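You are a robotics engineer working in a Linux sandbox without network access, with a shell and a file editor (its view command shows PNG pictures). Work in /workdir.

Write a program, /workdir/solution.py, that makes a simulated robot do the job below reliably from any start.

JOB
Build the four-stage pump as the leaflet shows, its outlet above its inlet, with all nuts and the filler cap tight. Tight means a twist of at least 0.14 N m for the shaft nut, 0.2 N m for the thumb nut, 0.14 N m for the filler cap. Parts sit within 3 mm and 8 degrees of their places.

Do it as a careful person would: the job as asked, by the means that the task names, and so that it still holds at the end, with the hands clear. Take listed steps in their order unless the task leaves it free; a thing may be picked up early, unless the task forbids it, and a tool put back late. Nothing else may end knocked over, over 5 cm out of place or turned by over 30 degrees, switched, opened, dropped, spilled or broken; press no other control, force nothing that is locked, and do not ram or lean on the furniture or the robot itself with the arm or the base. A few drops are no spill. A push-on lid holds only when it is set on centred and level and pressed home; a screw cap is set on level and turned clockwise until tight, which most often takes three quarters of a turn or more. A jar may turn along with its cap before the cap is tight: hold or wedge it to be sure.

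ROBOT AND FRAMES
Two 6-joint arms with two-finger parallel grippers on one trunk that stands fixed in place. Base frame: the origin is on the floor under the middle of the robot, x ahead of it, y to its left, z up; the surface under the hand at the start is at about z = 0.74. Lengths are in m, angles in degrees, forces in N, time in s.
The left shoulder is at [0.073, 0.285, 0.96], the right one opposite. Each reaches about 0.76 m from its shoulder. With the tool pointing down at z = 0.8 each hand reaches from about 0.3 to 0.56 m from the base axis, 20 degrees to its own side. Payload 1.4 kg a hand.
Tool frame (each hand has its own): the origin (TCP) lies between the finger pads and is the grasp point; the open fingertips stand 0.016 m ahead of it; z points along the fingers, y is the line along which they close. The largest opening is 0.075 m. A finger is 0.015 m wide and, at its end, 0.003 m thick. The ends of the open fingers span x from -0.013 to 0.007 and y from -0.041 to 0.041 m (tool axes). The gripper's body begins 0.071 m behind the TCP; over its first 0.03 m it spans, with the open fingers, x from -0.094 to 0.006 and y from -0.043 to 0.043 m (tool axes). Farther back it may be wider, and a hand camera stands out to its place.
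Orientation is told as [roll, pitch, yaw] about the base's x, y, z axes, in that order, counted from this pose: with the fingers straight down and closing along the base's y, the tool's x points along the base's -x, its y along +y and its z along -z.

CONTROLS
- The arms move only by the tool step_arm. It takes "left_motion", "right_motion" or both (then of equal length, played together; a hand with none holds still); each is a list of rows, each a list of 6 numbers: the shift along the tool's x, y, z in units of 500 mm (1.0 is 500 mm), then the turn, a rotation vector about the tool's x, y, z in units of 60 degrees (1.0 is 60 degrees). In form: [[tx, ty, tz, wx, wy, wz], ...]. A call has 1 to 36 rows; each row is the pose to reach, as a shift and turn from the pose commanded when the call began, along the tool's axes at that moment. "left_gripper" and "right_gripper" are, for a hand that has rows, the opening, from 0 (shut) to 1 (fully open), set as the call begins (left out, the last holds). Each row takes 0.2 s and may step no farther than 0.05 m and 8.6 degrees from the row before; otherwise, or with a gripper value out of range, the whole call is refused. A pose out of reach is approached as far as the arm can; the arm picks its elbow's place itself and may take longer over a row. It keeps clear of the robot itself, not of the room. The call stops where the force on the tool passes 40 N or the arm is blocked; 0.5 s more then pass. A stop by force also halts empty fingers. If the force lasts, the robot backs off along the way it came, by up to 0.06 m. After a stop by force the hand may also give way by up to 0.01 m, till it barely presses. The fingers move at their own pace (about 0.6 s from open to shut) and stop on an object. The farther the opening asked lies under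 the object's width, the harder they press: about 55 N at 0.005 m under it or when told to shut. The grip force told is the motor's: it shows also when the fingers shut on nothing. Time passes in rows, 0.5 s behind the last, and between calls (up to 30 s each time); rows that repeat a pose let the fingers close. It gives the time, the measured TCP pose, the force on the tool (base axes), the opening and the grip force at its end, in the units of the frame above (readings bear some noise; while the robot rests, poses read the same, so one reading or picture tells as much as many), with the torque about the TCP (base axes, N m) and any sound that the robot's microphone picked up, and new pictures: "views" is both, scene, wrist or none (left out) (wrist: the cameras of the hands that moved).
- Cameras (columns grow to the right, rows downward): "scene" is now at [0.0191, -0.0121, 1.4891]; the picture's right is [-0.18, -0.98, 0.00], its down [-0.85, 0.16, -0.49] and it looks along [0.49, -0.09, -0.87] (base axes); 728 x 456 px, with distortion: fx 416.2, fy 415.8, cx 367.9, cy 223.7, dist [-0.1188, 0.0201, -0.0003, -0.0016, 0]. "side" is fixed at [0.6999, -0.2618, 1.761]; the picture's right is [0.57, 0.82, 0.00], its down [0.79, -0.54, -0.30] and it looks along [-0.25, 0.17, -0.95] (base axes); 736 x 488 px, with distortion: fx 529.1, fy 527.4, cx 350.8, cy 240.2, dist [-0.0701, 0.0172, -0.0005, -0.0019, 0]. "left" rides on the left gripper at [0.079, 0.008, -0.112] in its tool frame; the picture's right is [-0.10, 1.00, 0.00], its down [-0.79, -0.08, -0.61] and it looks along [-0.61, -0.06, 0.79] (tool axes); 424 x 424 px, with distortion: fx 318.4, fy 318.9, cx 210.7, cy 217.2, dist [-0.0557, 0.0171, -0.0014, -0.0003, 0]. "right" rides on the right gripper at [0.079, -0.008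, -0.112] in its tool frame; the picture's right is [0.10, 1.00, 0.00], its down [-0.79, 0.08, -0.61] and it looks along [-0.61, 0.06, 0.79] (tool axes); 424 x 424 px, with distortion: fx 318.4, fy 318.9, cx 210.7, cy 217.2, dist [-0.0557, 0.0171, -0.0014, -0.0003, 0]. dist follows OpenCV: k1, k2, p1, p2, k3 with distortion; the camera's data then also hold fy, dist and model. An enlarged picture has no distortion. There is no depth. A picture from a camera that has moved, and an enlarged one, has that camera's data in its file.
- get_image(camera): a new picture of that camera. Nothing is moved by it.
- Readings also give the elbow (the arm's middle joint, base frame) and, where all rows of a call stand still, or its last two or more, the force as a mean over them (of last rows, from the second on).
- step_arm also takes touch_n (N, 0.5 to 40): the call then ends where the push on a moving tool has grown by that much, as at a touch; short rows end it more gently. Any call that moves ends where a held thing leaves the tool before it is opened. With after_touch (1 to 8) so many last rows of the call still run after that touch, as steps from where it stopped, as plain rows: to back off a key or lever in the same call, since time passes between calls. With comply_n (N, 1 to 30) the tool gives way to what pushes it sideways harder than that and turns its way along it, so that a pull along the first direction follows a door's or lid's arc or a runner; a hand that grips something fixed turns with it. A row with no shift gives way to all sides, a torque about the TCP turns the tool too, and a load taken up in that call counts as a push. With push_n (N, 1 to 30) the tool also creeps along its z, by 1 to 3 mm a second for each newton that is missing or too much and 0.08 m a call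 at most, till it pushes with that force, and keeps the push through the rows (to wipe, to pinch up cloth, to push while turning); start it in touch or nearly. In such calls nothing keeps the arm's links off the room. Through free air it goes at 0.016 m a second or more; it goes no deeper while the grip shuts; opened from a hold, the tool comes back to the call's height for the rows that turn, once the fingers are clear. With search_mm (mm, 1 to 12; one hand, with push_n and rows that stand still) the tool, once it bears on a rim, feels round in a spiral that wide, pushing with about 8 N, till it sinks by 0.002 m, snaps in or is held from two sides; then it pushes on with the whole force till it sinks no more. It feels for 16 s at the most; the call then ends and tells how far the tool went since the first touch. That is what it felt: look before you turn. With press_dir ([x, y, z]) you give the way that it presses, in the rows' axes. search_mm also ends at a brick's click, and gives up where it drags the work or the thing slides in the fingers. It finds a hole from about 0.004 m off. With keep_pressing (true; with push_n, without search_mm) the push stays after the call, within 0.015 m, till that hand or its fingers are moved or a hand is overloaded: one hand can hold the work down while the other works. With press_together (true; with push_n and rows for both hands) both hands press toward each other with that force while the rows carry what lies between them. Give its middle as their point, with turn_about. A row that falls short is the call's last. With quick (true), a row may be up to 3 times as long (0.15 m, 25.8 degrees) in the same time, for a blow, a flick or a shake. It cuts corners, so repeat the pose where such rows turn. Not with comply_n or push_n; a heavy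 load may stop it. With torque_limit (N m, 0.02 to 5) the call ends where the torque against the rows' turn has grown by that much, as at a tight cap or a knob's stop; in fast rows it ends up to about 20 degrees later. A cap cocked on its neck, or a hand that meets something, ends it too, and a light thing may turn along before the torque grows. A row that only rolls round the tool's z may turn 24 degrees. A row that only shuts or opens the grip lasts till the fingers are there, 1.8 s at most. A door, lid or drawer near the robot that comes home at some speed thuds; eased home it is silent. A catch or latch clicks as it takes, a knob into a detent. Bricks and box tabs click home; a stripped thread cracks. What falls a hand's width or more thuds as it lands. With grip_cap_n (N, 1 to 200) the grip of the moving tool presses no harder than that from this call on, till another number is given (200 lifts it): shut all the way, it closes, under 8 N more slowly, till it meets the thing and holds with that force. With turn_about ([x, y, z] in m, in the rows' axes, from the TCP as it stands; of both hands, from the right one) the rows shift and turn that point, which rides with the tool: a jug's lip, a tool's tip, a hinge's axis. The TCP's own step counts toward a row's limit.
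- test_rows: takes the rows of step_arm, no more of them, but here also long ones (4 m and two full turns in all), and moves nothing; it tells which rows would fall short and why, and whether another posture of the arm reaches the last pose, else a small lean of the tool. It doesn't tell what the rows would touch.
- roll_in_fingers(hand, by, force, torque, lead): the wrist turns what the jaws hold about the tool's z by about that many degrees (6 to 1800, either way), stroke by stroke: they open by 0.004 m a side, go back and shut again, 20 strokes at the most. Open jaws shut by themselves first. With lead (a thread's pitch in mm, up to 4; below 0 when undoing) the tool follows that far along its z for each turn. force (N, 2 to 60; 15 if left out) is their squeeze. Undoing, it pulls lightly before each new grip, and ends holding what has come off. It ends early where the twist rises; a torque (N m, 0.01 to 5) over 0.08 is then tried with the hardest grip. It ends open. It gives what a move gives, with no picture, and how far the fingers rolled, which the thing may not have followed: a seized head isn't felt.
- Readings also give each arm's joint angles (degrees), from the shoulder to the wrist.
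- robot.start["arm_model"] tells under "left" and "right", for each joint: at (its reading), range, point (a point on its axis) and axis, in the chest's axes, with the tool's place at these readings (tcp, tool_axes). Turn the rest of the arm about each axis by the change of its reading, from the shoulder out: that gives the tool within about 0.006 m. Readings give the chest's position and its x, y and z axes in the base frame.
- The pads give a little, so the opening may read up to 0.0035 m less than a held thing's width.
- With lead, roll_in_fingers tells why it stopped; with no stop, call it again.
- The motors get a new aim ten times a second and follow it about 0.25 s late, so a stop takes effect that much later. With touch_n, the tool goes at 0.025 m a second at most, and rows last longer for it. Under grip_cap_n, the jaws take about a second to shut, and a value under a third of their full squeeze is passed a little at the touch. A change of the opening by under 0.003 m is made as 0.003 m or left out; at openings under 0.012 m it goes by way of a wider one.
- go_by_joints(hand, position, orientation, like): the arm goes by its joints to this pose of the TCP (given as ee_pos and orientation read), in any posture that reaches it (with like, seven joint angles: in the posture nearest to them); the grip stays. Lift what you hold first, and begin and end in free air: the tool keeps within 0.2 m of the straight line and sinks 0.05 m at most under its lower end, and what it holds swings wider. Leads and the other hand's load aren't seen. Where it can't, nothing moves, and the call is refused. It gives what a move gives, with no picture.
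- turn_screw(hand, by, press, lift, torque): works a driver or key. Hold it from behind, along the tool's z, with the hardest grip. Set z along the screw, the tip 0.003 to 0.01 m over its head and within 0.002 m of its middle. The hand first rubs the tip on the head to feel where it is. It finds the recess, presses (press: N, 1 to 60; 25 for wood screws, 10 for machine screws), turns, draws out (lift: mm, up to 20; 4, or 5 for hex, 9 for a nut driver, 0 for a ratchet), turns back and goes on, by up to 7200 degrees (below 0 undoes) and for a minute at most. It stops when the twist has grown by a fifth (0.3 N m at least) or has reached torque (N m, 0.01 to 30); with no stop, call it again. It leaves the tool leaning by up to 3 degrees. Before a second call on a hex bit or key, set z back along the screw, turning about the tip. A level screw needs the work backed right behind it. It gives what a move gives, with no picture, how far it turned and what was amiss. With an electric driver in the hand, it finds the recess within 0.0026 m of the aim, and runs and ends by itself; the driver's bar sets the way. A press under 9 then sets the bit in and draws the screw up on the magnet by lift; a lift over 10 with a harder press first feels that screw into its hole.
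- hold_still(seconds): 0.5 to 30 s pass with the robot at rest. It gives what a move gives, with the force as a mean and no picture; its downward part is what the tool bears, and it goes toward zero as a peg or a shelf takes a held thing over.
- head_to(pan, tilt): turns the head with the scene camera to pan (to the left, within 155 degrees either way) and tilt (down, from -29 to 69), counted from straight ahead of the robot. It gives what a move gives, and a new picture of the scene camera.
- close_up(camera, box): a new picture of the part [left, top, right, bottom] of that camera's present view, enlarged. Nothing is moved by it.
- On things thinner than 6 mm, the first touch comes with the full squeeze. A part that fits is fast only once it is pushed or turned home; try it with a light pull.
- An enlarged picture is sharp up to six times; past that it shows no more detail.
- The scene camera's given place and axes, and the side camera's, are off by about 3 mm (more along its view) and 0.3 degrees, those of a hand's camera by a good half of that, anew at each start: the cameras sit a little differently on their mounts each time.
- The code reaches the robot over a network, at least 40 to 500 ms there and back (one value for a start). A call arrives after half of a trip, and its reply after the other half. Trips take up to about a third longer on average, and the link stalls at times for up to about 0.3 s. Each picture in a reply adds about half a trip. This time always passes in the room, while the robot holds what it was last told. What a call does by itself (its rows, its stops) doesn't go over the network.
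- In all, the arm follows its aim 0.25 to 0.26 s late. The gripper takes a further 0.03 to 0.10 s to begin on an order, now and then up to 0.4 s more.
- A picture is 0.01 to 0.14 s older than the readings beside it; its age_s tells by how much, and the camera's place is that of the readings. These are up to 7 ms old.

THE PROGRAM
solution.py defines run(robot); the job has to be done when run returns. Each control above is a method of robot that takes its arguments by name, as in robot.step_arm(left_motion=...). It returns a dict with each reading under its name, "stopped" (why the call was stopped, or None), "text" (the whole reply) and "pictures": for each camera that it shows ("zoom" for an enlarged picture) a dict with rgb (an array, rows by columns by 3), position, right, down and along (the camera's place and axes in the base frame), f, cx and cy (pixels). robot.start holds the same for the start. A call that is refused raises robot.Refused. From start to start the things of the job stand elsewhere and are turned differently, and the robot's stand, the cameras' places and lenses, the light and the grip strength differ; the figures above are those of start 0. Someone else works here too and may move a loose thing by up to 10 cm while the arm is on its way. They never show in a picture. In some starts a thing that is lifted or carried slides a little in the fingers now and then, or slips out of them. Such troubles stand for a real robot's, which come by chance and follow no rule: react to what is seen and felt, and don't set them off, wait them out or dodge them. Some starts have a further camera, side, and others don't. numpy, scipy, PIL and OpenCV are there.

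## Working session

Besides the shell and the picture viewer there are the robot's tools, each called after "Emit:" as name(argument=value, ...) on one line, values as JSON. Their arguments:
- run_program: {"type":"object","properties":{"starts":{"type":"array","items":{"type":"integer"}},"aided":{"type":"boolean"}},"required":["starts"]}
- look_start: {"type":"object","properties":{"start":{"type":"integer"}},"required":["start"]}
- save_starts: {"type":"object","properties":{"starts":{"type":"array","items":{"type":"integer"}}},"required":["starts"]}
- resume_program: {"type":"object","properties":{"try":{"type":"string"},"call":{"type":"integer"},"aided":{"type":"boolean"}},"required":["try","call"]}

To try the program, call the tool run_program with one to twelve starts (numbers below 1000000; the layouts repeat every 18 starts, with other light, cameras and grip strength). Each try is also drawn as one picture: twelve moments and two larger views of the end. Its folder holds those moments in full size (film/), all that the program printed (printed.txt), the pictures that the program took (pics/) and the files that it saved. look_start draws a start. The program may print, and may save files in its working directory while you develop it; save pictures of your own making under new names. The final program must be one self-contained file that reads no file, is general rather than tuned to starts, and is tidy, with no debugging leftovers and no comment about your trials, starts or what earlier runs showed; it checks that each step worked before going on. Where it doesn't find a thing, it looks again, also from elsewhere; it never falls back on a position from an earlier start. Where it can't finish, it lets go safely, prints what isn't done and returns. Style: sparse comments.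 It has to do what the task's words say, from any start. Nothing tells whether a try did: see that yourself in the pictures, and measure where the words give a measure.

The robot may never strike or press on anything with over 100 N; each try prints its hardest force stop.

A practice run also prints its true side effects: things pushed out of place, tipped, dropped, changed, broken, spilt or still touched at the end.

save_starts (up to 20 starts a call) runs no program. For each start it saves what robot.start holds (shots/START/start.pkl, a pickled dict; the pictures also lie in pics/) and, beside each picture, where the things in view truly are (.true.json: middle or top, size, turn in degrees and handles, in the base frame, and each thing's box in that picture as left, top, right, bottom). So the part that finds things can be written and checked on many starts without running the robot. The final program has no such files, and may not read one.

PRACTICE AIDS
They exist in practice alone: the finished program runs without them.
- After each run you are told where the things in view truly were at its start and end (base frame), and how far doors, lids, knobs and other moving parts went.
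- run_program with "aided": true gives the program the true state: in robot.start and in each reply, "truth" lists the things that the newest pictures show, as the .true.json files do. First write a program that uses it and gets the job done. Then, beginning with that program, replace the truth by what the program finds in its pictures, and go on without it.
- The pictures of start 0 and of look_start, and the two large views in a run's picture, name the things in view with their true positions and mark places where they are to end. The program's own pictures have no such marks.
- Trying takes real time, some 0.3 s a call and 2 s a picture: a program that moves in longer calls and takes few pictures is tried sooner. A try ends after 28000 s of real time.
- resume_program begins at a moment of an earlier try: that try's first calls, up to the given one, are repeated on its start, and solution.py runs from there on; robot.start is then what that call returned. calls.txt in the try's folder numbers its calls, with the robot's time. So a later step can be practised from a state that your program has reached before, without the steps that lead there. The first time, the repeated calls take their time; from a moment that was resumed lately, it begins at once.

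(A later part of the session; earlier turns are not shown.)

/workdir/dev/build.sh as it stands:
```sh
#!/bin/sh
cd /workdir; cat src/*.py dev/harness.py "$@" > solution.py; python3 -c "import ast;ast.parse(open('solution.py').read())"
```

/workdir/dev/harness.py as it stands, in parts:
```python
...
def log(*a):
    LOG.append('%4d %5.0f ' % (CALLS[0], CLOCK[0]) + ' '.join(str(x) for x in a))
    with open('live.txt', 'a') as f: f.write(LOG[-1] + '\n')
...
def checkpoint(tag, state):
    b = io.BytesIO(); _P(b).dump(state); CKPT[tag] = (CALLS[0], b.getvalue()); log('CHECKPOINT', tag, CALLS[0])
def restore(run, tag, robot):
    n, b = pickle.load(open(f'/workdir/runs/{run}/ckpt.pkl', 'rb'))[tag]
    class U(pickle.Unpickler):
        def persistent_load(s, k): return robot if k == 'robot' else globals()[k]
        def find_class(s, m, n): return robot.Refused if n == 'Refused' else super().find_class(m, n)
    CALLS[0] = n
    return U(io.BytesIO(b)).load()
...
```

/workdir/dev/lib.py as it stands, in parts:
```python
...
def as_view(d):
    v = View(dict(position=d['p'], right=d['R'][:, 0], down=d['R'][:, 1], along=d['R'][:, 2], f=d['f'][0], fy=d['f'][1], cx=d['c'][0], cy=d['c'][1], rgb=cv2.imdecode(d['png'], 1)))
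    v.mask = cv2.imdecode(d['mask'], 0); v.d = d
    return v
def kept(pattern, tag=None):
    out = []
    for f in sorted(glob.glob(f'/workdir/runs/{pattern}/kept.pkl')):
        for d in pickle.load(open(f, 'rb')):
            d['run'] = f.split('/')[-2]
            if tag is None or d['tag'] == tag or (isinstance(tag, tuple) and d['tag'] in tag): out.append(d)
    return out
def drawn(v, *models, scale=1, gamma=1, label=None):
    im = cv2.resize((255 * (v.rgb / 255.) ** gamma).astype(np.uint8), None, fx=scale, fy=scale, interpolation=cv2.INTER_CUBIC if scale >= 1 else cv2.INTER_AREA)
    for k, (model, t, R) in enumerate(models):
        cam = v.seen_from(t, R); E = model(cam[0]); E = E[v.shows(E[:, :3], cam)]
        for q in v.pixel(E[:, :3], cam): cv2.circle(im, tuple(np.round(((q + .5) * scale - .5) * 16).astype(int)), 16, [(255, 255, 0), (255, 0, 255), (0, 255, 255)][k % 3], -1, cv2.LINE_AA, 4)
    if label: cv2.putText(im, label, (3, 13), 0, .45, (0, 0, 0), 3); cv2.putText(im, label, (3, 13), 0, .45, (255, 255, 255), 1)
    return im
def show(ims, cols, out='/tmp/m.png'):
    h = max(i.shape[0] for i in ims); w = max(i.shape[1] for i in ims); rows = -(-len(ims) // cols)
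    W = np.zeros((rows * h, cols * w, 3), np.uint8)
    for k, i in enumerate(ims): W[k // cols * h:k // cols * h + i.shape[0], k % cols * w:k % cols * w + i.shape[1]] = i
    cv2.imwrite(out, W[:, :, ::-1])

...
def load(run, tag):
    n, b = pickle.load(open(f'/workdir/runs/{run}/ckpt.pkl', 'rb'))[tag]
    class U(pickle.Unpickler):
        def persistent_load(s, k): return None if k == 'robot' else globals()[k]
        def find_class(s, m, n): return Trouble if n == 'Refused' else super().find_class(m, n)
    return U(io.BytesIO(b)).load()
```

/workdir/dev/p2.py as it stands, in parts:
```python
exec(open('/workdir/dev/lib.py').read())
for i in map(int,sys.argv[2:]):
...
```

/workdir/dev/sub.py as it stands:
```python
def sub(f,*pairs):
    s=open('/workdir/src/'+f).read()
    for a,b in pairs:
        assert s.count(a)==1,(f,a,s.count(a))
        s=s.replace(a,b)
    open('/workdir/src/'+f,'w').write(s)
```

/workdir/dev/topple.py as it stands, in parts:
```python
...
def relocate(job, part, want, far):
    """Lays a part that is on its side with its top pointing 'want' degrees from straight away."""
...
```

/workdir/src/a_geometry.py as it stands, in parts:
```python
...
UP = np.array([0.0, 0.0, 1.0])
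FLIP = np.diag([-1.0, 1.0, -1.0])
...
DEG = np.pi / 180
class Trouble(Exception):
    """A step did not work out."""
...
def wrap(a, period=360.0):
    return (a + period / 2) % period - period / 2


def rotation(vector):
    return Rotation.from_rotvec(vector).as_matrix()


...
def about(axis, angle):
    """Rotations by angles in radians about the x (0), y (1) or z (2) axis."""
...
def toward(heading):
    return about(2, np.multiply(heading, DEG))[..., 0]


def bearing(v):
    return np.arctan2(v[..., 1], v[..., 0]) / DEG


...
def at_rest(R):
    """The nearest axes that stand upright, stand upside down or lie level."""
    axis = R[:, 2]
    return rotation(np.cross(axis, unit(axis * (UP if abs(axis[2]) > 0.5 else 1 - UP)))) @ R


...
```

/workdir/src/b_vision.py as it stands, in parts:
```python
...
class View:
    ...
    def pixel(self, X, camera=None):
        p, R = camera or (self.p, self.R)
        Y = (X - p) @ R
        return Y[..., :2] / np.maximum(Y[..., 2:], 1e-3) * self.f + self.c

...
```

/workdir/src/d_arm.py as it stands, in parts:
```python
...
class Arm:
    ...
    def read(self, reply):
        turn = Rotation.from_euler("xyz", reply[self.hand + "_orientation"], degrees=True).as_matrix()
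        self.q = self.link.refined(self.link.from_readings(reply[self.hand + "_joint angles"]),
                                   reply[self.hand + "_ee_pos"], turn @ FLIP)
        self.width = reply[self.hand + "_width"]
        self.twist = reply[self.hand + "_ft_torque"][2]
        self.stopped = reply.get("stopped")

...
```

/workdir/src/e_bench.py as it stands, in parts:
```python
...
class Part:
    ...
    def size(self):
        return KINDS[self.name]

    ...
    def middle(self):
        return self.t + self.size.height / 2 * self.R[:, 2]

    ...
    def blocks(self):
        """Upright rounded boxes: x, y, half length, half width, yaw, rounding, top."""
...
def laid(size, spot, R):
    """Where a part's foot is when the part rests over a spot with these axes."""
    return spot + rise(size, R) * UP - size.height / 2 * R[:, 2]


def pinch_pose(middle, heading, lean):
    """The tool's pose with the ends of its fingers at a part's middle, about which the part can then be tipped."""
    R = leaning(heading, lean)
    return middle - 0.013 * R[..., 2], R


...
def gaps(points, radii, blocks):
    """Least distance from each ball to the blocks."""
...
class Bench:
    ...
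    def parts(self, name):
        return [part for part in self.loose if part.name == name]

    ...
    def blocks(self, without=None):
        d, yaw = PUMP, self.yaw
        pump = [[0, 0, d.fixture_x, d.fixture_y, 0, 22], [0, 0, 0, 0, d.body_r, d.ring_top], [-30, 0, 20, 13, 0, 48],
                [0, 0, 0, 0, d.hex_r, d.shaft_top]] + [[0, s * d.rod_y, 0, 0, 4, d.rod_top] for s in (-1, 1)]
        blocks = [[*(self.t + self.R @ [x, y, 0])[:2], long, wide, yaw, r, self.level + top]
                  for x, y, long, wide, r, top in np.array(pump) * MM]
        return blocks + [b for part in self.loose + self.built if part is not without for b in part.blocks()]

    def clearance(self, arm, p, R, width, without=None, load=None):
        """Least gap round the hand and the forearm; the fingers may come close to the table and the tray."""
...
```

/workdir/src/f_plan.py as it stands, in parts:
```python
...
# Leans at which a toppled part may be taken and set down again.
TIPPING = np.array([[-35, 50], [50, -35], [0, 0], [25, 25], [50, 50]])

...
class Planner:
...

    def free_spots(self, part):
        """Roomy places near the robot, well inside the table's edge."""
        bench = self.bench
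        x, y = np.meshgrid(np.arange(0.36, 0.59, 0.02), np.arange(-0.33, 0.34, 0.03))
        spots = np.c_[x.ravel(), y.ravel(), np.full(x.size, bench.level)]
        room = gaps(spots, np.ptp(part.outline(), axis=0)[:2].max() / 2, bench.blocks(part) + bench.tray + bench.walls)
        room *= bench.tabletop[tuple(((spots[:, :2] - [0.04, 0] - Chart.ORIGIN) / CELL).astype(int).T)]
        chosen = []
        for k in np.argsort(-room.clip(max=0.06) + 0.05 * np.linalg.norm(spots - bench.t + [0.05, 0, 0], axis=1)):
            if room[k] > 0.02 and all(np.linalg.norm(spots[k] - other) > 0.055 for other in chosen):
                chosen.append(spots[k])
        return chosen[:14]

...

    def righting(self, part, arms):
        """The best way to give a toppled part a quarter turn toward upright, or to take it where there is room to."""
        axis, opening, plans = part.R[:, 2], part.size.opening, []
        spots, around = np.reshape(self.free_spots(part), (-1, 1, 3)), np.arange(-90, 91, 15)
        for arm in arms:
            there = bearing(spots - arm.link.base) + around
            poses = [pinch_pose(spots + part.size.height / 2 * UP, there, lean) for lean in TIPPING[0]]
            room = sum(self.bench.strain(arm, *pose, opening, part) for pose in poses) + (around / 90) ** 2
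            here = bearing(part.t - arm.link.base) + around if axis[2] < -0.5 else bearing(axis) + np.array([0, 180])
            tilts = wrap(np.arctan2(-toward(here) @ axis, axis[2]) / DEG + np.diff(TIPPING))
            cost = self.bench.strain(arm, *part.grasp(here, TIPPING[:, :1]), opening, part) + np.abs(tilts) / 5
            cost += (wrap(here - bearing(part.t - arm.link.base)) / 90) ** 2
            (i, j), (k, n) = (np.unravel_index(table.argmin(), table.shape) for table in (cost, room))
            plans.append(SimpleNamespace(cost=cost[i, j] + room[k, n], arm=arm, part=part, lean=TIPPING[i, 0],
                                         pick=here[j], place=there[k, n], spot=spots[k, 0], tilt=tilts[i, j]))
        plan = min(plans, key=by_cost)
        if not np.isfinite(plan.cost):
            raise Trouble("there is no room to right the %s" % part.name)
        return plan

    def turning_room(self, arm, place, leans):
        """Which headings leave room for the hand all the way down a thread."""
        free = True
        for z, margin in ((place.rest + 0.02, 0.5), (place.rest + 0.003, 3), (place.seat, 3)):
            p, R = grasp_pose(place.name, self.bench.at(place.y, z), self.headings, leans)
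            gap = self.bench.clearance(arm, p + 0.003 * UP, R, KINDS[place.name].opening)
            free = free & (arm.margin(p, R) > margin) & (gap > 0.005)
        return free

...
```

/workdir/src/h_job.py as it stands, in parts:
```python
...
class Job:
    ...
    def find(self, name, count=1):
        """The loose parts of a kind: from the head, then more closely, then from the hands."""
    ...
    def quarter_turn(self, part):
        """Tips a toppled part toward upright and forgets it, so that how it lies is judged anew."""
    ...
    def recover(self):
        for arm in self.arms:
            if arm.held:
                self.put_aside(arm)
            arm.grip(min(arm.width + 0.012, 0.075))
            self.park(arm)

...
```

Emit:
resume_program(try="052_start420", call=218)

```text
start 420: the program ran to its end; ended at 571 s after 134 calls; force stops 0; side effects: none; picture: runs/054_start420/film.png
truly, at the start (base frame, m): shaft seal middle [0.435, -0.132, 0.749], turned -94.0 degrees; impeller middle [0.609, -0.064, 0.746], turned -83.0 degrees; shaft sleeve middle [0.431, -0.185, 0.75], turned -94.0 degrees; diffuser middle [0.51, 0.296, 0.754], turned -83.0 degrees; impeller middle [0.543, -0.275, 0.746], turned -43.0 degrees; shaft sleeve middle [0.427, -0.238, 0.75], turned -94.0 degrees; diffuser middle [0.361, 0.143, 0.754], turned 180.0 degrees; impeller middle [0.613, 0.022, 0.746], turned 146.0 degrees; shaft sleeve middle [0.423, -0.291, 0.75], turned -94.0 degrees; diffuser middle [0.46, 0.211, 0.754], turned -164.0 degrees; impeller middle [0.565, 0.18, 0.746], turned -17.0 degrees; diffuser middle [0.639, 0.326, 0.754], turned -36.0 degrees; outlet head middle [0.364, 0.354, 0.76], turned -153.0 degrees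; rod collar middle [0.381, -0.128, 0.748], turned -94.0 degrees; rod collar middle [0.377, -0.181, 0.748], turned -94.0 degrees; shaft nut middle [0.419, -0.344, 0.751], turned -94.0 degrees
truly, at the end (base frame, m): shaft seal middle [0.435, -0.132, 0.749], turned -94.0 degrees; impeller middle [0.609, -0.064, 0.746], turned -83.0 degrees; shaft sleeve middle [0.431, -0.185, 0.75], turned -94.0 degrees; diffuser middle [0.51, 0.296, 0.754], turned -83.0 degrees; impeller middle [0.543, -0.275, 0.746], turned -43.0 degrees; shaft sleeve middle [0.427, -0.238, 0.75], turned -94.0 degrees; diffuser middle [0.359, 0.119, 0.754], turned -118.0 degrees; impeller middle [0.613, 0.022, 0.746], turned 146.0 degrees; shaft sleeve middle [0.441, 0.332, 0.746], turned -100.0 degrees; diffuser middle [0.46, 0.211, 0.754], turned -164.0 degrees; impeller middle [0.565, 0.18, 0.746], turned -17.0 degrees; diffuser middle [0.639, 0.326, 0.754], turned -36.0 degrees; outlet head middle [0.364, 0.354, 0.76], turned -153.0 degrees; rod collar middle [0.381, -0.128, 0.748], turned -94.0 degrees; rod collar middle [0.377, -0.181, 0.748], turned -94.0 degrees; shaft nut middle [0.419, -0.344, 0.751], turned -94.0 degrees
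294 Traceback (most recent call last):
  File "sol
calls 352 clock 570 real 121 cpu 15
```

```bash
cd /workdir; grep -v " go \|identify.*None\|eased" runs/054_start420/log.txt | cut -c1-170
```

```text
 220     0 identify [ 0.53 -0.33] 21 cap 0.52 [-0.  0. -1.]
 222   352 sight cap 0.75 [-3.41 -2.68  0.72] [ -8.61 179.62  -0.52]
 222   352 righting right [ 0. -0. -1.] 50 41.25711592606095 -93.71702211703153 [ 0.52 -0.33  0.74] 94.99999950993401 22.76801131937804
 225   356 sight cap 0.72 [-0.79 -1.89  0.62] [ -8.08 179.52  -0.52]
 233   369 gripped cap width 27.8 [ 0.99 -0.25  0.21]
 236   378 held cap 0.55 [-0.32  0.1   0.5 ] [ 0.39  0.62 -0.47]
 238   381 set down cap [-0.45 -7.1  19.19] 94.99999950993401
 244   389 identify [ 0.53 -0.33] 20 cap 0.56 [ 0.07  1.   -0.  ]
 246   394 sight cap 0.53 [-1.11 -3.93 -0.02] [-68.46  70.86  64.21]
 246   394 righting right [ 0.07  1.   -0.  ] 50 266.05286872222683 -93.71702211703153 [ 0.52 -0.33  0.74] 5.0001911731577025 6.005480826397608
 249   398 sight cap 0.59 [-0.51 -2.63 -0.25] [-68.69  69.64  63.54]
 257   411 gripped cap width 27.1 [-2.96  0.26  0.95]
 260   417 held cap 0.61 [ 0.93 -0.01 -2.61] [-0.34  3.37  0.67]
 262   421 set down cap [-1.22 -0.75  4.54] 5.0001911731577025
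 268   428 identify [ 0.52 -0.33] 21 cap 0.51 [ 0. -0.  1.]
 268   428 RIGHTED cap 1 [np.False_]
 268   428 CHECKPOINT cap 268
 270   428 identify [ 0.52 -0.2 ] 20 thumb nut 0.56 [-0.  0. -1.]
 272   435 sight thumb nut 0.58 [-0.07 -2.89 -0.02] [   2.44 -179.94    0.67]
 272   435 righting right [-0. -0. -1.] 50 -63.471242908722296 101.08222819554094 [ 0.52 -0.21  0.74] 95.00000340880615 26.195083795708477
 275   439 sight thumb nut 0.51 [ 0.17 -1.83 -0.  ] [   1.97 -179.47   -0.68]
 281   450 gripped thumb nut width 24.7 [ 0.35 -0.32  0.86]
 284   459 held thumb nut 0.42 [ 0.37  0.15 -0.83] [ 1.41 -1.07  0.59]
 286   462 set down thumb nut [-2.17  6.78 17.88] 95.00000340880615
 292   471 identify [ 0.52 -0.19] 21 thumb nut 0.71 [ 0. -0.  1.]
 292   471 RIGHTED thumb nut 2 [np.False_, np.False_]
 292   471 CHECKPOINT thumb nut 292
 294   471 TROUBLE Traceback (most recent call last):
  File "solution.py", line 2281, in attempt
    try: return f(*a)
                ~^^^^
  File "solution.py", line 2288, in mess
    part = topple(job, min(job.find(name), key=lambda p: p.t[0]))
  File "solution.py", line 2246, in topple
    plan = topple_plan(job, part, job.arms); cov = job.hover(plan); plan = topple_plan(job, part, [plan.arm])
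  File "solution.py", line 2239, in topple_plan
    try: plan = job.planner.righting(fake, arms)
                ~~~~~~~~~~~~~~~~~~~~^^^^^^^^^^^^
  File "solution.py", line 1268, in righting
    raise Trouble("there is no room to right the %s" % part.name)
<run_path>.Trouble: there is no room to right the cap

 297   477 RIGHTED cap 1 [np.False_]
 297   477 CHECKPOINT cap2 297
 300   485 sight sleeve 0.85 [-3.57 -5.1   7.65] [-0.7   0.06 -0.32]
 300   485 toppling sleeve left [0. 0. 1.] 50 -43.449821645069306 64.53148316410784 [0.44 0.33 0.74] -84.9999892341217 25.987721897486004
 303   488 sight sleeve 0.79 [-2.81 -2.42  0.18] [-0.8  -0.07 -0.53]
 315   509 gripped sleeve width 17.5 [ 1.63 -3.02  1.82]
 318   519 held sleeve 0.64 [-1.4  -0.05  0.3 ] [ 0.5   0.25 -0.62]
 320   522 set down sleeve [-2.06 -4.97 12.59] -84.9999892341217
 331   536 identify [0.45 0.33] 14 sleeve 0.68 [-0.42 -0.91 -0.  ]
 333   541 sight sleeve 0.69 [2.09 4.9  1.78] [ 87.13  55.86 -86.85]
 333   541 righting left [-0.42 -0.91 -0.  ] 50 65.38803267319565 64.53148316410784 [0.44 0.33 0.74] 5.000000159121072 6.16422835763601
 336   545 sight sleeve 0.71 [-0.87  2.29 -0.19] [ 87.18  55.94 -86.75]
 341   553 gripped sleeve width 17.3 [-0.65  0.41 -0.67]
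 344   560 held sleeve 0.78 [-0.34 -0.06 -0.63] [ 0.17 -0.66  0.14]
 346   563 set down sleeve [0.95 1.3  5.2 ] 5.000000159121072
 352   570 identify [0.44 0.33] 15 sleeve 0.69 [-0.  0.  1.]
 352   570 RIGHTED sleeve 3 [np.False_, np.False_, np.False_]
 352   570 CHECKPOINT sleeve2 352
```

```bash
cd /workdir && cat > /tmp/t.py <<'E'
exec(open('/workdir/dev/lib.py').read())
K=[d for d in kept('054_start420','identify') if d['name']]; ims=[]
for d in K:
    v=as_view(d); im=drawn(v,gamma=.8); u=v.pixel(Part(d['name'],d['t'],d['Rt']).middle)
    im=cv2.resize(cv2.getRectSubPix(im,(150,150),tuple(map(float,u))),(220,220),interpolation=cv2.INTER_CUBIC); cv2.putText(im,'%s %d %d'%(d['name'],d['call'],round(d['Rt'][2,2])),(3,14),0,.5,(255,0,0),1); ims.append(im)
show(ims,7)
E
python3 /tmp/t.py
cat > /tmp/t3.py <<'E'
exec(open('/workdir/dev/lib.py').read())
import os
for f in sorted(glob.glob('/workdir/runs/050_*/ckpt.pkl'))+sorted(glob.glob('/workdir/runs/04[0-7]_*/ckpt.pkl')):
    run=f.split('/')[-2]; tags=pickle.load(open(f,'rb'))
    lay=int(run.split('start')[1])%18
    if 18 not in tags or lay in globals().setdefault('seen',set()): continue
    seen.add(lay); s='%s %2d '%(run,lay)
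    for tag,name in ((8,'sleeve'),(12,'diffuser'),(17,'thumb nut'),(18,'cap')):
        job=load(run,tag); job.bench.lost=set(); b=job.bench
        if not b.parts(name): s+=' ?'; continue
        old=b.parts(name)[0]; b.loose.remove(old); part=Part(name,old.t+old.size.height*UP,FLIP); b.loose.append(part)
        try: p=job.planner.righting(part,job.arms); s+=' | %s %4.1f t%4d %s'%(p.arm.hand[0],p.cost-abs(p.tilt)/5,p.tilt,p.spot[:2].round(2))
        except Trouble: s+=' | NONE %s'%old.t[:2].round(2)
    print(s)
E
python3 /tmp/t3.py
```

```text
050_start353 11  | r  3.7 t  95 [ 0.52 -0.33] | l  1.0 t  95 [0.38 0.27] | l  3.5 t  95 [0.36 0.18] | r  7.3 t -95 [ 0.56 -0.27]
050_start354 12  | r  4.1 t  95 [ 0.5  -0.18] | l  6.9 t  95 [0.36 0.09] | l  1.9 t  95 [0.36 0.24] | l  2.5 t  95 [0.36 0.24]
050_start355 13  | l  3.1 t  95 [0.46 0.18] | l  2.4 t  95 [0.36 0.33] | l  1.8 t  95 [0.38 0.27] | l  2.8 t  95 [0.38 0.3 ]
050_start357 15  | l  2.1 t  95 [0.38 0.33] | r  3.6 t  95 [ 0.36 -0.  ] | l  1.8 t  95 [0.38 0.27] | l  2.2 t  95 [0.38 0.3 ]
050_start358 16  | r  2.7 t  95 [ 0.48 -0.33] | l  4.9 t-180 [0.36 0.15] | l  1.9 t  95 [0.36 0.27] | l  2.1 t  95 [0.36 0.24]
050_start361  1  | NONE [ 0.41 -0.35] | l  0.8 t  95 [0.36 0.33] | l  2.5 t  95 [0.38 0.24] | NONE [ 0.36 -0.4 ]
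050_start368  8  | r  5.7 t  95 [ 0.4  -0.06] | l  2.1 t  95 [0.4  0.18] | r  4.8 t  95 [ 0.4  -0.06] | r  4.8 t  95 [ 0.4  -0.06]
050_start369  9  | r  1.9 t  95 [ 0.36 -0.33] | NONE [0.77 0.32] | NONE [ 0.45 -0.27] | r  5.3 t  95 [ 0.38 -0.  ]
050_start377 17  | l  3.0 t  95 [0.4  0.33] | NONE [ 0.65 -0.05] | l  2.3 t  95 [0.4  0.21] | l  2.7 t  95 [0.4  0.21]
045_start326  2  | l  2.4 t  95 [0.36 0.33] | NONE [0.74 0.33] | l  2.0 t  95 [0.38 0.3 ] | l  2.5 t  95 [0.38 0.3 ]
045_start330  6  | l  2.5 t  95 [0.38 0.24] | l  1.0 t  95 [0.38 0.21] | l  2.1 t  95 [0.38 0.3 ] | l  5.5 t  95 [0.38 0.3 ]
```

View /tmp/m.png

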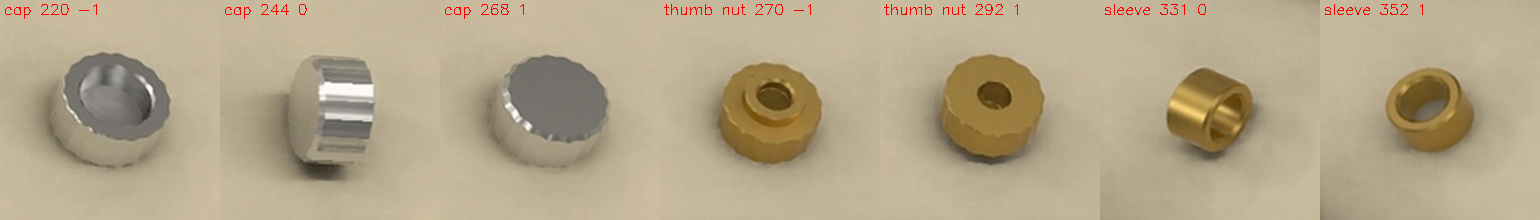

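```bash
cd /workdir && python3 - <<'E'
exec(open('/workdir/dev/sub.py').read())
s=open('/workdir/src/f_plan.py').read()
old=s[s.index('    def righting('):s.index('    def turning_room(')]
sub('f_plan.py',(old,'''    def righting(self, part, arms):
        """The best way to give a toppled part a quarter turn toward upright, or to take it where there is room to."""
        def costs(arm, middle, headings, leans):
            strain = self.bench.strain(arm, *pinch_pose(middle, headings, leans), part.size.opening, part)
            return strain + (wrap(headings - bearing(middle - arm.link.base)) / 70) ** 2

        axis, spots = part.R[:, 2], np.reshape(self.free_spots(part, 40), (-1, 1, 3))
        there = np.arange(-150, 151, 15)
        here = there if axis[2] < -0.5 else bearing(axis) + np.array([0, 180])
        tilts = wrap(np.arctan2(-toward(here) @ axis, axis[2]) / DEG + np.diff(TIPPING))
        downs = {arm: costs(arm, spots + part.size.height / 2 * UP, there, TIPPING[:, 1:, None]) for arm in self.arms}
        room = np.min([down[0] + down[1] for down in downs.values()], axis=0).clip(max=15)
        plans = []
        for arm in arms:
            picks = costs(arm, part.middle, here, TIPPING[:, :1]) + np.abs(tilts) / 5
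            cost = picks[:, :, None, None] + downs[arm][:, None] + room
            i, j, k, n = np.unravel_index(cost.argmin(), cost.shape)
            plans.append(SimpleNamespace(cost=cost.min(), arm=arm, part=part, lean=TIPPING[i, 0], pick=here[j],
                                         place=there[n], spot=spots[k, 0], tilt=tilts[i, j]))
        plan = min(plans, key=by_cost)
        if not np.isfinite(plan.cost):
            raise Trouble("there is no room to right the %s" % part.name)
        return plan

'''),
('def free_spots(self, part):','def free_spots(self, part, count=14):'),
('return chosen[:14]','return chosen[:count]'),
('[25, 25], [50, 50]])','[25, 25], [45, 45], [55, 55]])'))
E
cat > /tmp/t3.py <<'E'
exec(open('/workdir/dev/lib.py').read())
rng=np.random.default_rng(0); tot=ok=0
for f in sorted(glob.glob('/workdir/runs/050_*/ckpt.pkl'))+sorted(glob.glob('/workdir/runs/04[0-7]_*/ckpt.pkl')):
    run=f.split('/')[-2]; tags=pickle.load(open(f,'rb'))
    lay=int(run.split('start')[1])%18
    if 18 not in tags or lay in globals().setdefault('seen',set()): continue
    seen.add(lay); s='%s %2d '%(run,lay)
    for tag,name in ((12,'diffuser'),(17,'thumb nut'),(18,'cap')):
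      for R in (FLIP, about(2,rng.uniform(0,6.28))@about(1,90*DEG)):
        job=load(run,tag); job.bench.lost=set(); b=job.bench
        old=b.parts(name)[0]; b.loose.remove(old)
        for _ in range(50):
            t=old.t+rng.uniform(0,.7)*(b.t-old.t); t[2]=b.level
            if gaps(t+.005*UP,old.size.radius,b.blocks())>0.003: break
        if gaps(t+.005*UP,0,b.tray)<0: t[2]+=.0035
        part=Part(name,laid(old.size,t,R),R); b.loose.append(part); s+=' | '; tot+=1; t0=time.time()
        for it in range(5):
            try: p=job.planner.righting(part,job.arms)
            except Trouble: s+='NONE %s'%part.middle[:2].round(2); break
            s+='%s%d '%(p.arm.hand[0],p.lean)
            b.loose.remove(part); R=at_rest(rotation(p.tilt*DEG*toward(p.place-90))); part=Part(name,laid(part.size,p.spot,R),R); b.loose.append(part)
            if not part.toppled: ok+=1; break
        else: s+='LOOP'
    print(s,'%.1f'%(time.time()-t0))
print(ok,tot)
E
python3 /tmp/t3.py
```

```text
Traceback (most recent call last):
  File "/tmp/t3.py", line 18, in <module>
    try: p=job.planner.righting(part,job.arms)
           ~~~~~~~~~~~~~~~~~~~~^^^^^^^^^^^^^^^
  File "/workdir/src/f_plan.py", line 171, in righting
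    downs = {arm: costs(arm, spots + part.size.height / 2 * UP, there, TIPPING[:, 1:, None]) for arm in self.arms}
                  ~~~~~^^^^^^^^^^^^^^^^^^^^^^^^^^^^^^^^^^^^^^^^^^^^^^^^^^^^^^^^^^^^^^^^^^^^^
  File "/workdir/src/f_plan.py", line 164, in costs
    strain = self.bench.strain(arm, *pinch_pose(middle, headings, leans), part.size.opening, part)
  File "/workdir/src/e_bench.py", line 220, in strain
    gap = self.clearance(arm, np.broadcast_to(p, ok.shape + (3,))[ok], R[ok], width, without, load)
                                                                       ~^^^^
IndexError: boolean index did not match indexed array along axis 1; size of axis is 1 but size of corresponding boolean axis is 19
```

```bash
cd /workdir && python3 - <<'E'
exec(open('/workdir/dev/sub.py').read())
sub('e_bench.py',('''            gap = self.clearance(arm, np.broadcast_to(p, ok.shape + (3,))[ok], R[ok], width, without, load)
''','''            p, R = np.broadcast_to(p, ok.shape + (3,)), np.broadcast_to(R, ok.shape + (3, 3))
            gap = self.clearance(arm, p[ok], R[ok], width, without, load)
'''))
E
python3 /tmp/t3.py
```

```text
050_start353 11  | l50 l50  | l50  | l50 l50  | r45 l-35  | l50 l50  | r50  0.2
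050_start354 12  | l50 l50  | NONE [0.61 0.09] | l50 l50  | r50  | l50 l50  | r50  0.1
050_start355 13  | l50 l50  | NONE [0.6  0.03] | r-35 l-35  | r45 l-35  | l50 l50  | r50  0.1
050_start357 15  | NONE [0.59 0.01] | r55 l-35  | l50 l50  | r-35  | r-35 l-35  | r-35  0.2
050_start358 16  | l25 l50 l50  | NONE [0.58 0.14] | r50 r50  | r50  | r50 r50  | l50  0.2
050_start361  1  | l50 l50  | l25 l-35  | r-35 l-35  | l50  | l50 l50  | l50  0.2
050_start368  8  | l50 l50  | l45 l-35  | l50 l50  | l50  | l50 l50  | l50  0.1
050_start369  9  | l50 l50  | l45 l-35  | r50 r50  | r45 r-35  | r50 r50  | l45 l-35  0.4
050_start377 17  | r50 r45 l-35  | r45 l-35  | r50 r50  | r50  | r50 r50  | r45 r-35  0.3
045_start326  2  | l50 l50  | NONE [0.74 0.33] | l50 l50  | r50  | l50 l50  | r-35  0.2
045_start330  6  | l50 l50  | l50  | l50 l50  | r45 l-35  | l50 l50  | r-35  0.1
61 66
```

```bash
cd /workdir && cat > /tmp/m.py <<'E'
def main(robot):
    job = restore('052_start420', 'thumb nut', robot); job.bench.lost = {'cap', 'thumb nut', 'diffuser'}
    def attempt(f, *a):
        try: return f(*a)
        except job.mishaps as e:
            log('TROUBLE', traceback.format_exc()[-300:]); job.recover()
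    for name, want, far in (('cap', 10, .46), ('diffuser', -25, .42), ('thumb nut', 20, .33)):
        def mess():
            job.quarter_turn([p for p in job.find(name) if p.toppled][0])
            for part in [p for p in job.find(name) if p.toppled]: relocate(job, part, want, far); log('MESSED')
        attempt(mess); attempt(right_all, job, name); checkpoint(name + '2', job)
E
dev/build.sh dev/topple.py /tmp/m.py
```

```text
(no output)
```

Emit:
resume_program(try="052_start420", call=218)

```text
start 420: the program ran to its end; ended at 723 s after 225 calls; force stops 0; side effects: none; picture: runs/055_start420/film.png
truly, at the start (base frame, m): shaft seal middle [0.435, -0.132, 0.749], turned -94.0 degrees; impeller middle [0.609, -0.064, 0.746], turned -83.0 degrees; shaft sleeve middle [0.431, -0.185, 0.75], turned -94.0 degrees; diffuser middle [0.51, 0.296, 0.754], turned -83.0 degrees; impeller middle [0.543, -0.275, 0.746], turned -43.0 degrees; shaft sleeve middle [0.427, -0.238, 0.75], turned -94.0 degrees; diffuser middle [0.361, 0.143, 0.754], turned 180.0 degrees; impeller middle [0.613, 0.022, 0.746], turned 146.0 degrees; shaft sleeve middle [0.423, -0.291, 0.75], turned -94.0 degrees; diffuser middle [0.46, 0.211, 0.754], turned -164.0 degrees; impeller middle [0.565, 0.18, 0.746], turned -17.0 degrees; diffuser middle [0.639, 0.326, 0.754], turned -36.0 degrees; outlet head middle [0.364, 0.354, 0.76], turned -153.0 degrees; rod collar middle [0.381, -0.128, 0.748], turned -94.0 degrees; rod collar middle [0.377, -0.181, 0.748], turned -94.0 degrees; shaft nut middle [0.419, -0.344, 0.751], turned -94.0 degrees
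truly, at the end (base frame, m): shaft seal middle [0.435, -0.132, 0.749], turned -94.0 degrees; impeller middle [0.609, -0.064, 0.746], turned -83.0 degrees; shaft sleeve middle [0.431, -0.185, 0.75], turned -94.0 degrees; diffuser middle [0.51, 0.296, 0.754], turned -83.0 degrees; impeller middle [0.543, -0.275, 0.746], turned -43.0 degrees; shaft sleeve middle [0.427, -0.238, 0.75], turned -94.0 degrees; diffuser middle [0.362, 0.098, 0.754], turned 167.0 degrees; impeller middle [0.613, 0.022, 0.746], turned 146.0 degrees; shaft sleeve middle [0.423, -0.291, 0.75], turned -94.0 degrees; diffuser middle [0.46, 0.211, 0.754], turned -164.0 degrees; impeller middle [0.565, 0.18, 0.746], turned -17.0 degrees; diffuser middle [0.639, 0.326, 0.754], turned -36.0 degrees; outlet head middle [0.364, 0.354, 0.76], turned -153.0 degrees; rod collar middle [0.381, -0.128, 0.748], turned -94.0 degrees; rod collar middle [0.377, -0.181, 0.748], turned -94.0 degrees; shaft nut middle [0.419, -0.344, 0.751], turned -94.0 degrees
388 ^^^^^^^^^
  File "solution.py", line 2269, in 
calls 443 clock 722 real 188 cpu 31
```

```bash
cd /workdir; grep -v " go .*spare [0-9]\|identify.*None\|eased" runs/055_start420/log.txt | cut -c1-150
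```

```text
 221   352 sight cap 0.61 [1.78 1.4  0.71] [148.05  96.84   4.26]
 221   352 righting right [ 0. -0. -1.] -35 -105 30 [0.36 0.24 0.74] -95.000022867766 27.149634122551635
 224   355 sight cap 0.51 [-0.56  0.01 -0.12] [151.1   97.74  -0.64]
 233   369 gripped cap width 27.8 [3.39 0.11 1.98]
 237   380 held cap 0.60 [ 1.71  0.06 -1.4 ] [-0.25 -0.17  0.16]
 239   383 set down cap [-6.81 -2.46 19.51] -95.000022867766
 245   393 identify [0.36 0.24] 20 cap 0.59 [0.86 0.51 0.  ]
 247   398 sight cap 0.53 [-0.66  2.75  2.08] [-17.67  90.74  31.42]
 250   402 sight cap 0.51 [-0.38  1.43 -0.09] [-18.28  90.19  30.99]
 259   417 gripped cap width 27.8 [-1.07 -0.42  0.46]
 262   422 held cap 0.48 [ 1.75 -0.15 -1.56] [-1.44 -0.6   0.23]
 265   427 set down cap [-5.86  4.41 15.49] -90
 269   435 MESSED
 271   435 identify [0.36 0.  ] 20 cap 0.56 [ 0.81 -0.59  0.  ]
 273   442 sight cap 0.55 [-4.17 -0.98  1.67] [ 29.21  87.12 -28.39]
 273   442 righting left [ 0.8 -0.6 -0. ] 25 -36.737601348551046 30 [0.36 0.24 0.74] -90.00001271214771 22.997199041750438
 276   446 sight cap 0.46 [-0.7   0.44  0.18] [ 29.13  86.82 -28.04]
 281   454 gripped cap width 27.4 [-0.44 -0.37 -0.62]
 284   459 held cap 0.46 [-0.07 -0.08  0.64] [-0.93  0.59  0.12]
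 287   463 set down cap [-7.5  -2.93 15.37] -90.00001271214771
 293   470 identify [0.36 0.24] 20 cap 0.58 [0.87 0.5  0.  ]
 295   476 sight cap 0.65 [-2.71  1.55  2.31] [-23.06  87.6   23.23]
 295   476 righting left [0.87 0.49 0.  ] -35 29.54567762963171 30 [0.36 0.24 0.74] -4.99999934867958 8.212176657793652
 298   480 sight cap 0.61 [-0.12  1.04  0.12] [-23.13  87.49  23.33]
 305   490 gripped cap width 27.4 [-0.26  0.85 -0.01]
 308   496 held cap 0.64 [ 1.27 -0.03 -0.16] [-0.04  0.62  0.02]
 310   499 set down cap [1.95 0.1  3.38] -4.99999934867958
 316   506 identify [0.37 0.24] 20 cap 0.60 [-0. -0.  1.]
 316   506 RIGHTED cap 1 [np.False_]
 316   506 CHECKPOINT cap2 316
 319   512 sight diffuser 0.61 [-2.8  -2.72  1.84] [-154.51  -92.22    0.24]
 319   512 righting left [-0. -0. -1.] 50 -30 -105 [0.36 0.06 0.74] 94.99999981274362 23.455647265400554
 322   516 sight diffuser 0.52 [-0.98  0.58 -0.37] [-152.5   -94.04    0.12]
 329   527 gripped diffuser width 56.9 [-0.61  0.61 -0.78]
 332   534 held diffuser 0.41 [-0.06  0.01 -0.51] [ 0.1   0.56 -0.11]
 334   537 set down diffuser [ -3.46 -12.8   33.96] 94.99999981274362
 344   547 RIGHTED diffuser 3 [np.False_, np.False_, np.False_]
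 344   547 CHECKPOINT diffuser2 344
 349   564 sight thumb nut 0.59 [-0.61 -3.72  1.81] [ 129.25 -124.87    0.18]
 349   564 righting left [-0. -0. -1.] 50 -75 -105 [0.36 0.06 0.74] 95.00000114625277 26.128989919982935
 352   568 sight thumb nut 0.52 [ 0.26 -0.58 -0.27] [ 127.73 -125.34    1.05]
 359   581 gripped thumb nut width 24.2 [-1.07 -1.16  0.01]
 362   588 held thumb nut 0.45 [-0.04 -0.    0.31] [ 0.2  -0.83  0.02]
 365   593 set down thumb nut [-0.8  -7.31 16.12] 95.00000114625277
 371   602 identify [0.37 0.1 ] 39 diffuser 0.56 [ 0.  0. -1.]
 372   602 identify [0.36 0.05] 10 thumb nut 0.55 [0.25 0.97 0.  ]
 374   610 sight thumb nut 0.63 [-2.13 -0.63  0.06] [-58.53  75.74  58.27]
 377   613 sight thumb nut 0.60 [0.23 0.73 0.04] [-58.95  75.71  58.3 ]
 388   630 TROUBLE ^^^^^^^^^
  File "solution.py", line 2269, in relocate
    job.pick(plan, job.hover(plan))
    ~~~~~~~~^^^^^^^^^^^^^^^^^^^^^^^
  File "solution.py", line 1749, in pick
    raise Trouble("the fingers do not get round the %s" % part.name)
<run_path>.Trouble: the fingers do not get round the thumb nut

 393   636 identify [0.36 0.05] 12 thumb nut 0.54 [0.26 0.97 0.  ]
 395   644 sight thumb nut 0.68 [-3.62  3.93  1.91] [-58.15  75.72  58.11]
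 395   644 righting right [ 0.26  0.97 -0.  ] 45 75.02712522419765 -90 [ 0.52 -0.33  0.74] -90.00000000016917 27.107541660816807
 398   648 sight thumb nut 0.65 [-0.15  0.17  0.32] [-57.86  75.68  57.94]
 405   658 gripped thumb nut width 24.2 [0.66 0.36 0.41]
 409   669 held thumb nut 0.60 [ 0.42  0.16 -1.25] [-0.49 -0.63  0.31]
 412   673 set down thumb nut [ 1.57  7.25 13.06] -90.00000000016917
 418   681 identify [ 0.52 -0.32] 19 thumb nut 0.67 [-0.01 -1.    0.  ]
 420   687 sight thumb nut 0.54 [-1.36 -0.37 -0.17] [ 73.91  62.2  -61.4 ]
 420   687 righting right [ 0. -1. -0.] -35 -89.72131940394746 -90 [ 0.52 -0.33  0.74] -5.000003536684403 11.49602775567723
 423   691 sight thumb nut 0.54 [-0.59 -1.4   0.84] [ 75.61  59.38 -58.69]
 431   704 gripped thumb nut width 24.5 [ 0.72  0.44 -0.28]
 434   711 held thumb nut 0.55 [ 0.07 -0.09 -0.43] [-0.15 -0.44  0.23]
 437   715 set down thumb nut [-0.37  0.3   0.94] -5.000003536684403
 443   722 identify [ 0.52 -0.32] 20 thumb nut 0.72 [ 0. -0.  1.]
 443   722 RIGHTED thumb nut 2 [np.False_, np.False_]
 443   722 CHECKPOINT thumb nut2 443
```

```bash
cd /workdir && awk '$1>=329 && $1<=372' runs/055_start420/log.txt | grep -v "sight\|thumb" | cut -c1-150; cat > /tmp/t.py <<'E'
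exec(open('/workdir/dev/lib.py').read())
K=[d for d in kept('055_start420',('identify','held')) if 330<d['call']<394 and (d['tag']=='held' or np.linalg.norm(d['spot'][:2]-[.36,.08])<.1)]; ims=[]
for d in K:
    v=as_view(d); im=drawn(v,gamma=.7,scale=.6,label='%s %d'%(d['name'],d['call'])); ims.append(im)
show(ims,4)
E
python3 /tmp/t.py
```

```text
 329   527 gripped diffuser width 56.9 [-0.61  0.61 -0.78]
 330   529 go left spare 2.0 15.084086418151855
 332   534 held diffuser 0.41 [-0.06  0.01 -0.51] [ 0.1   0.56 -0.11]
 334   537 set down diffuser [ -3.46 -12.8   33.96] 94.99999981274362
 335   538 eased [ 0.23 -0.09  0.71]
 337   542 go left spare 0.1 9.405881567826638
 340   547 identify [0.36 0.06] 33 None 0.42 None
 341   547 identify [0.41 0.06] 10 None 0.42 None
 343   547 identify [0.36 0.06] 32 None 0.42 None
 344   547 identify [0.41 0.06] 8 None 0.42 None
 344   547 RIGHTED diffuser 3 [np.False_, np.False_, np.False_]
 344   547 CHECKPOINT diffuser2 344
 346   547 identify [0.36 0.06] 32 None 0.42 None
 347   547 identify [0.41 0.06] 10 None 0.42 None
 347   547 go left spare 13.4 38.36201733350754
 349   564 righting left [-0. -0. -1.] 50 -75 -105 [0.36 0.06 0.74] 95.00000114625277 26.128989919982935
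 350   566 go left spare 2.0 8.945226139357457
 360   582 go left spare 2.0 15.19855785369873
 366   594 eased [-0.58  1.09  0.66]
 368   597 go left spare 2.0 8.177199802329907
 371   602 identify [0.37 0.1 ] 39 diffuser 0.56 [ 0.  0. -1.]
 372   602 go left spare 13.9 38.908910407653224
```

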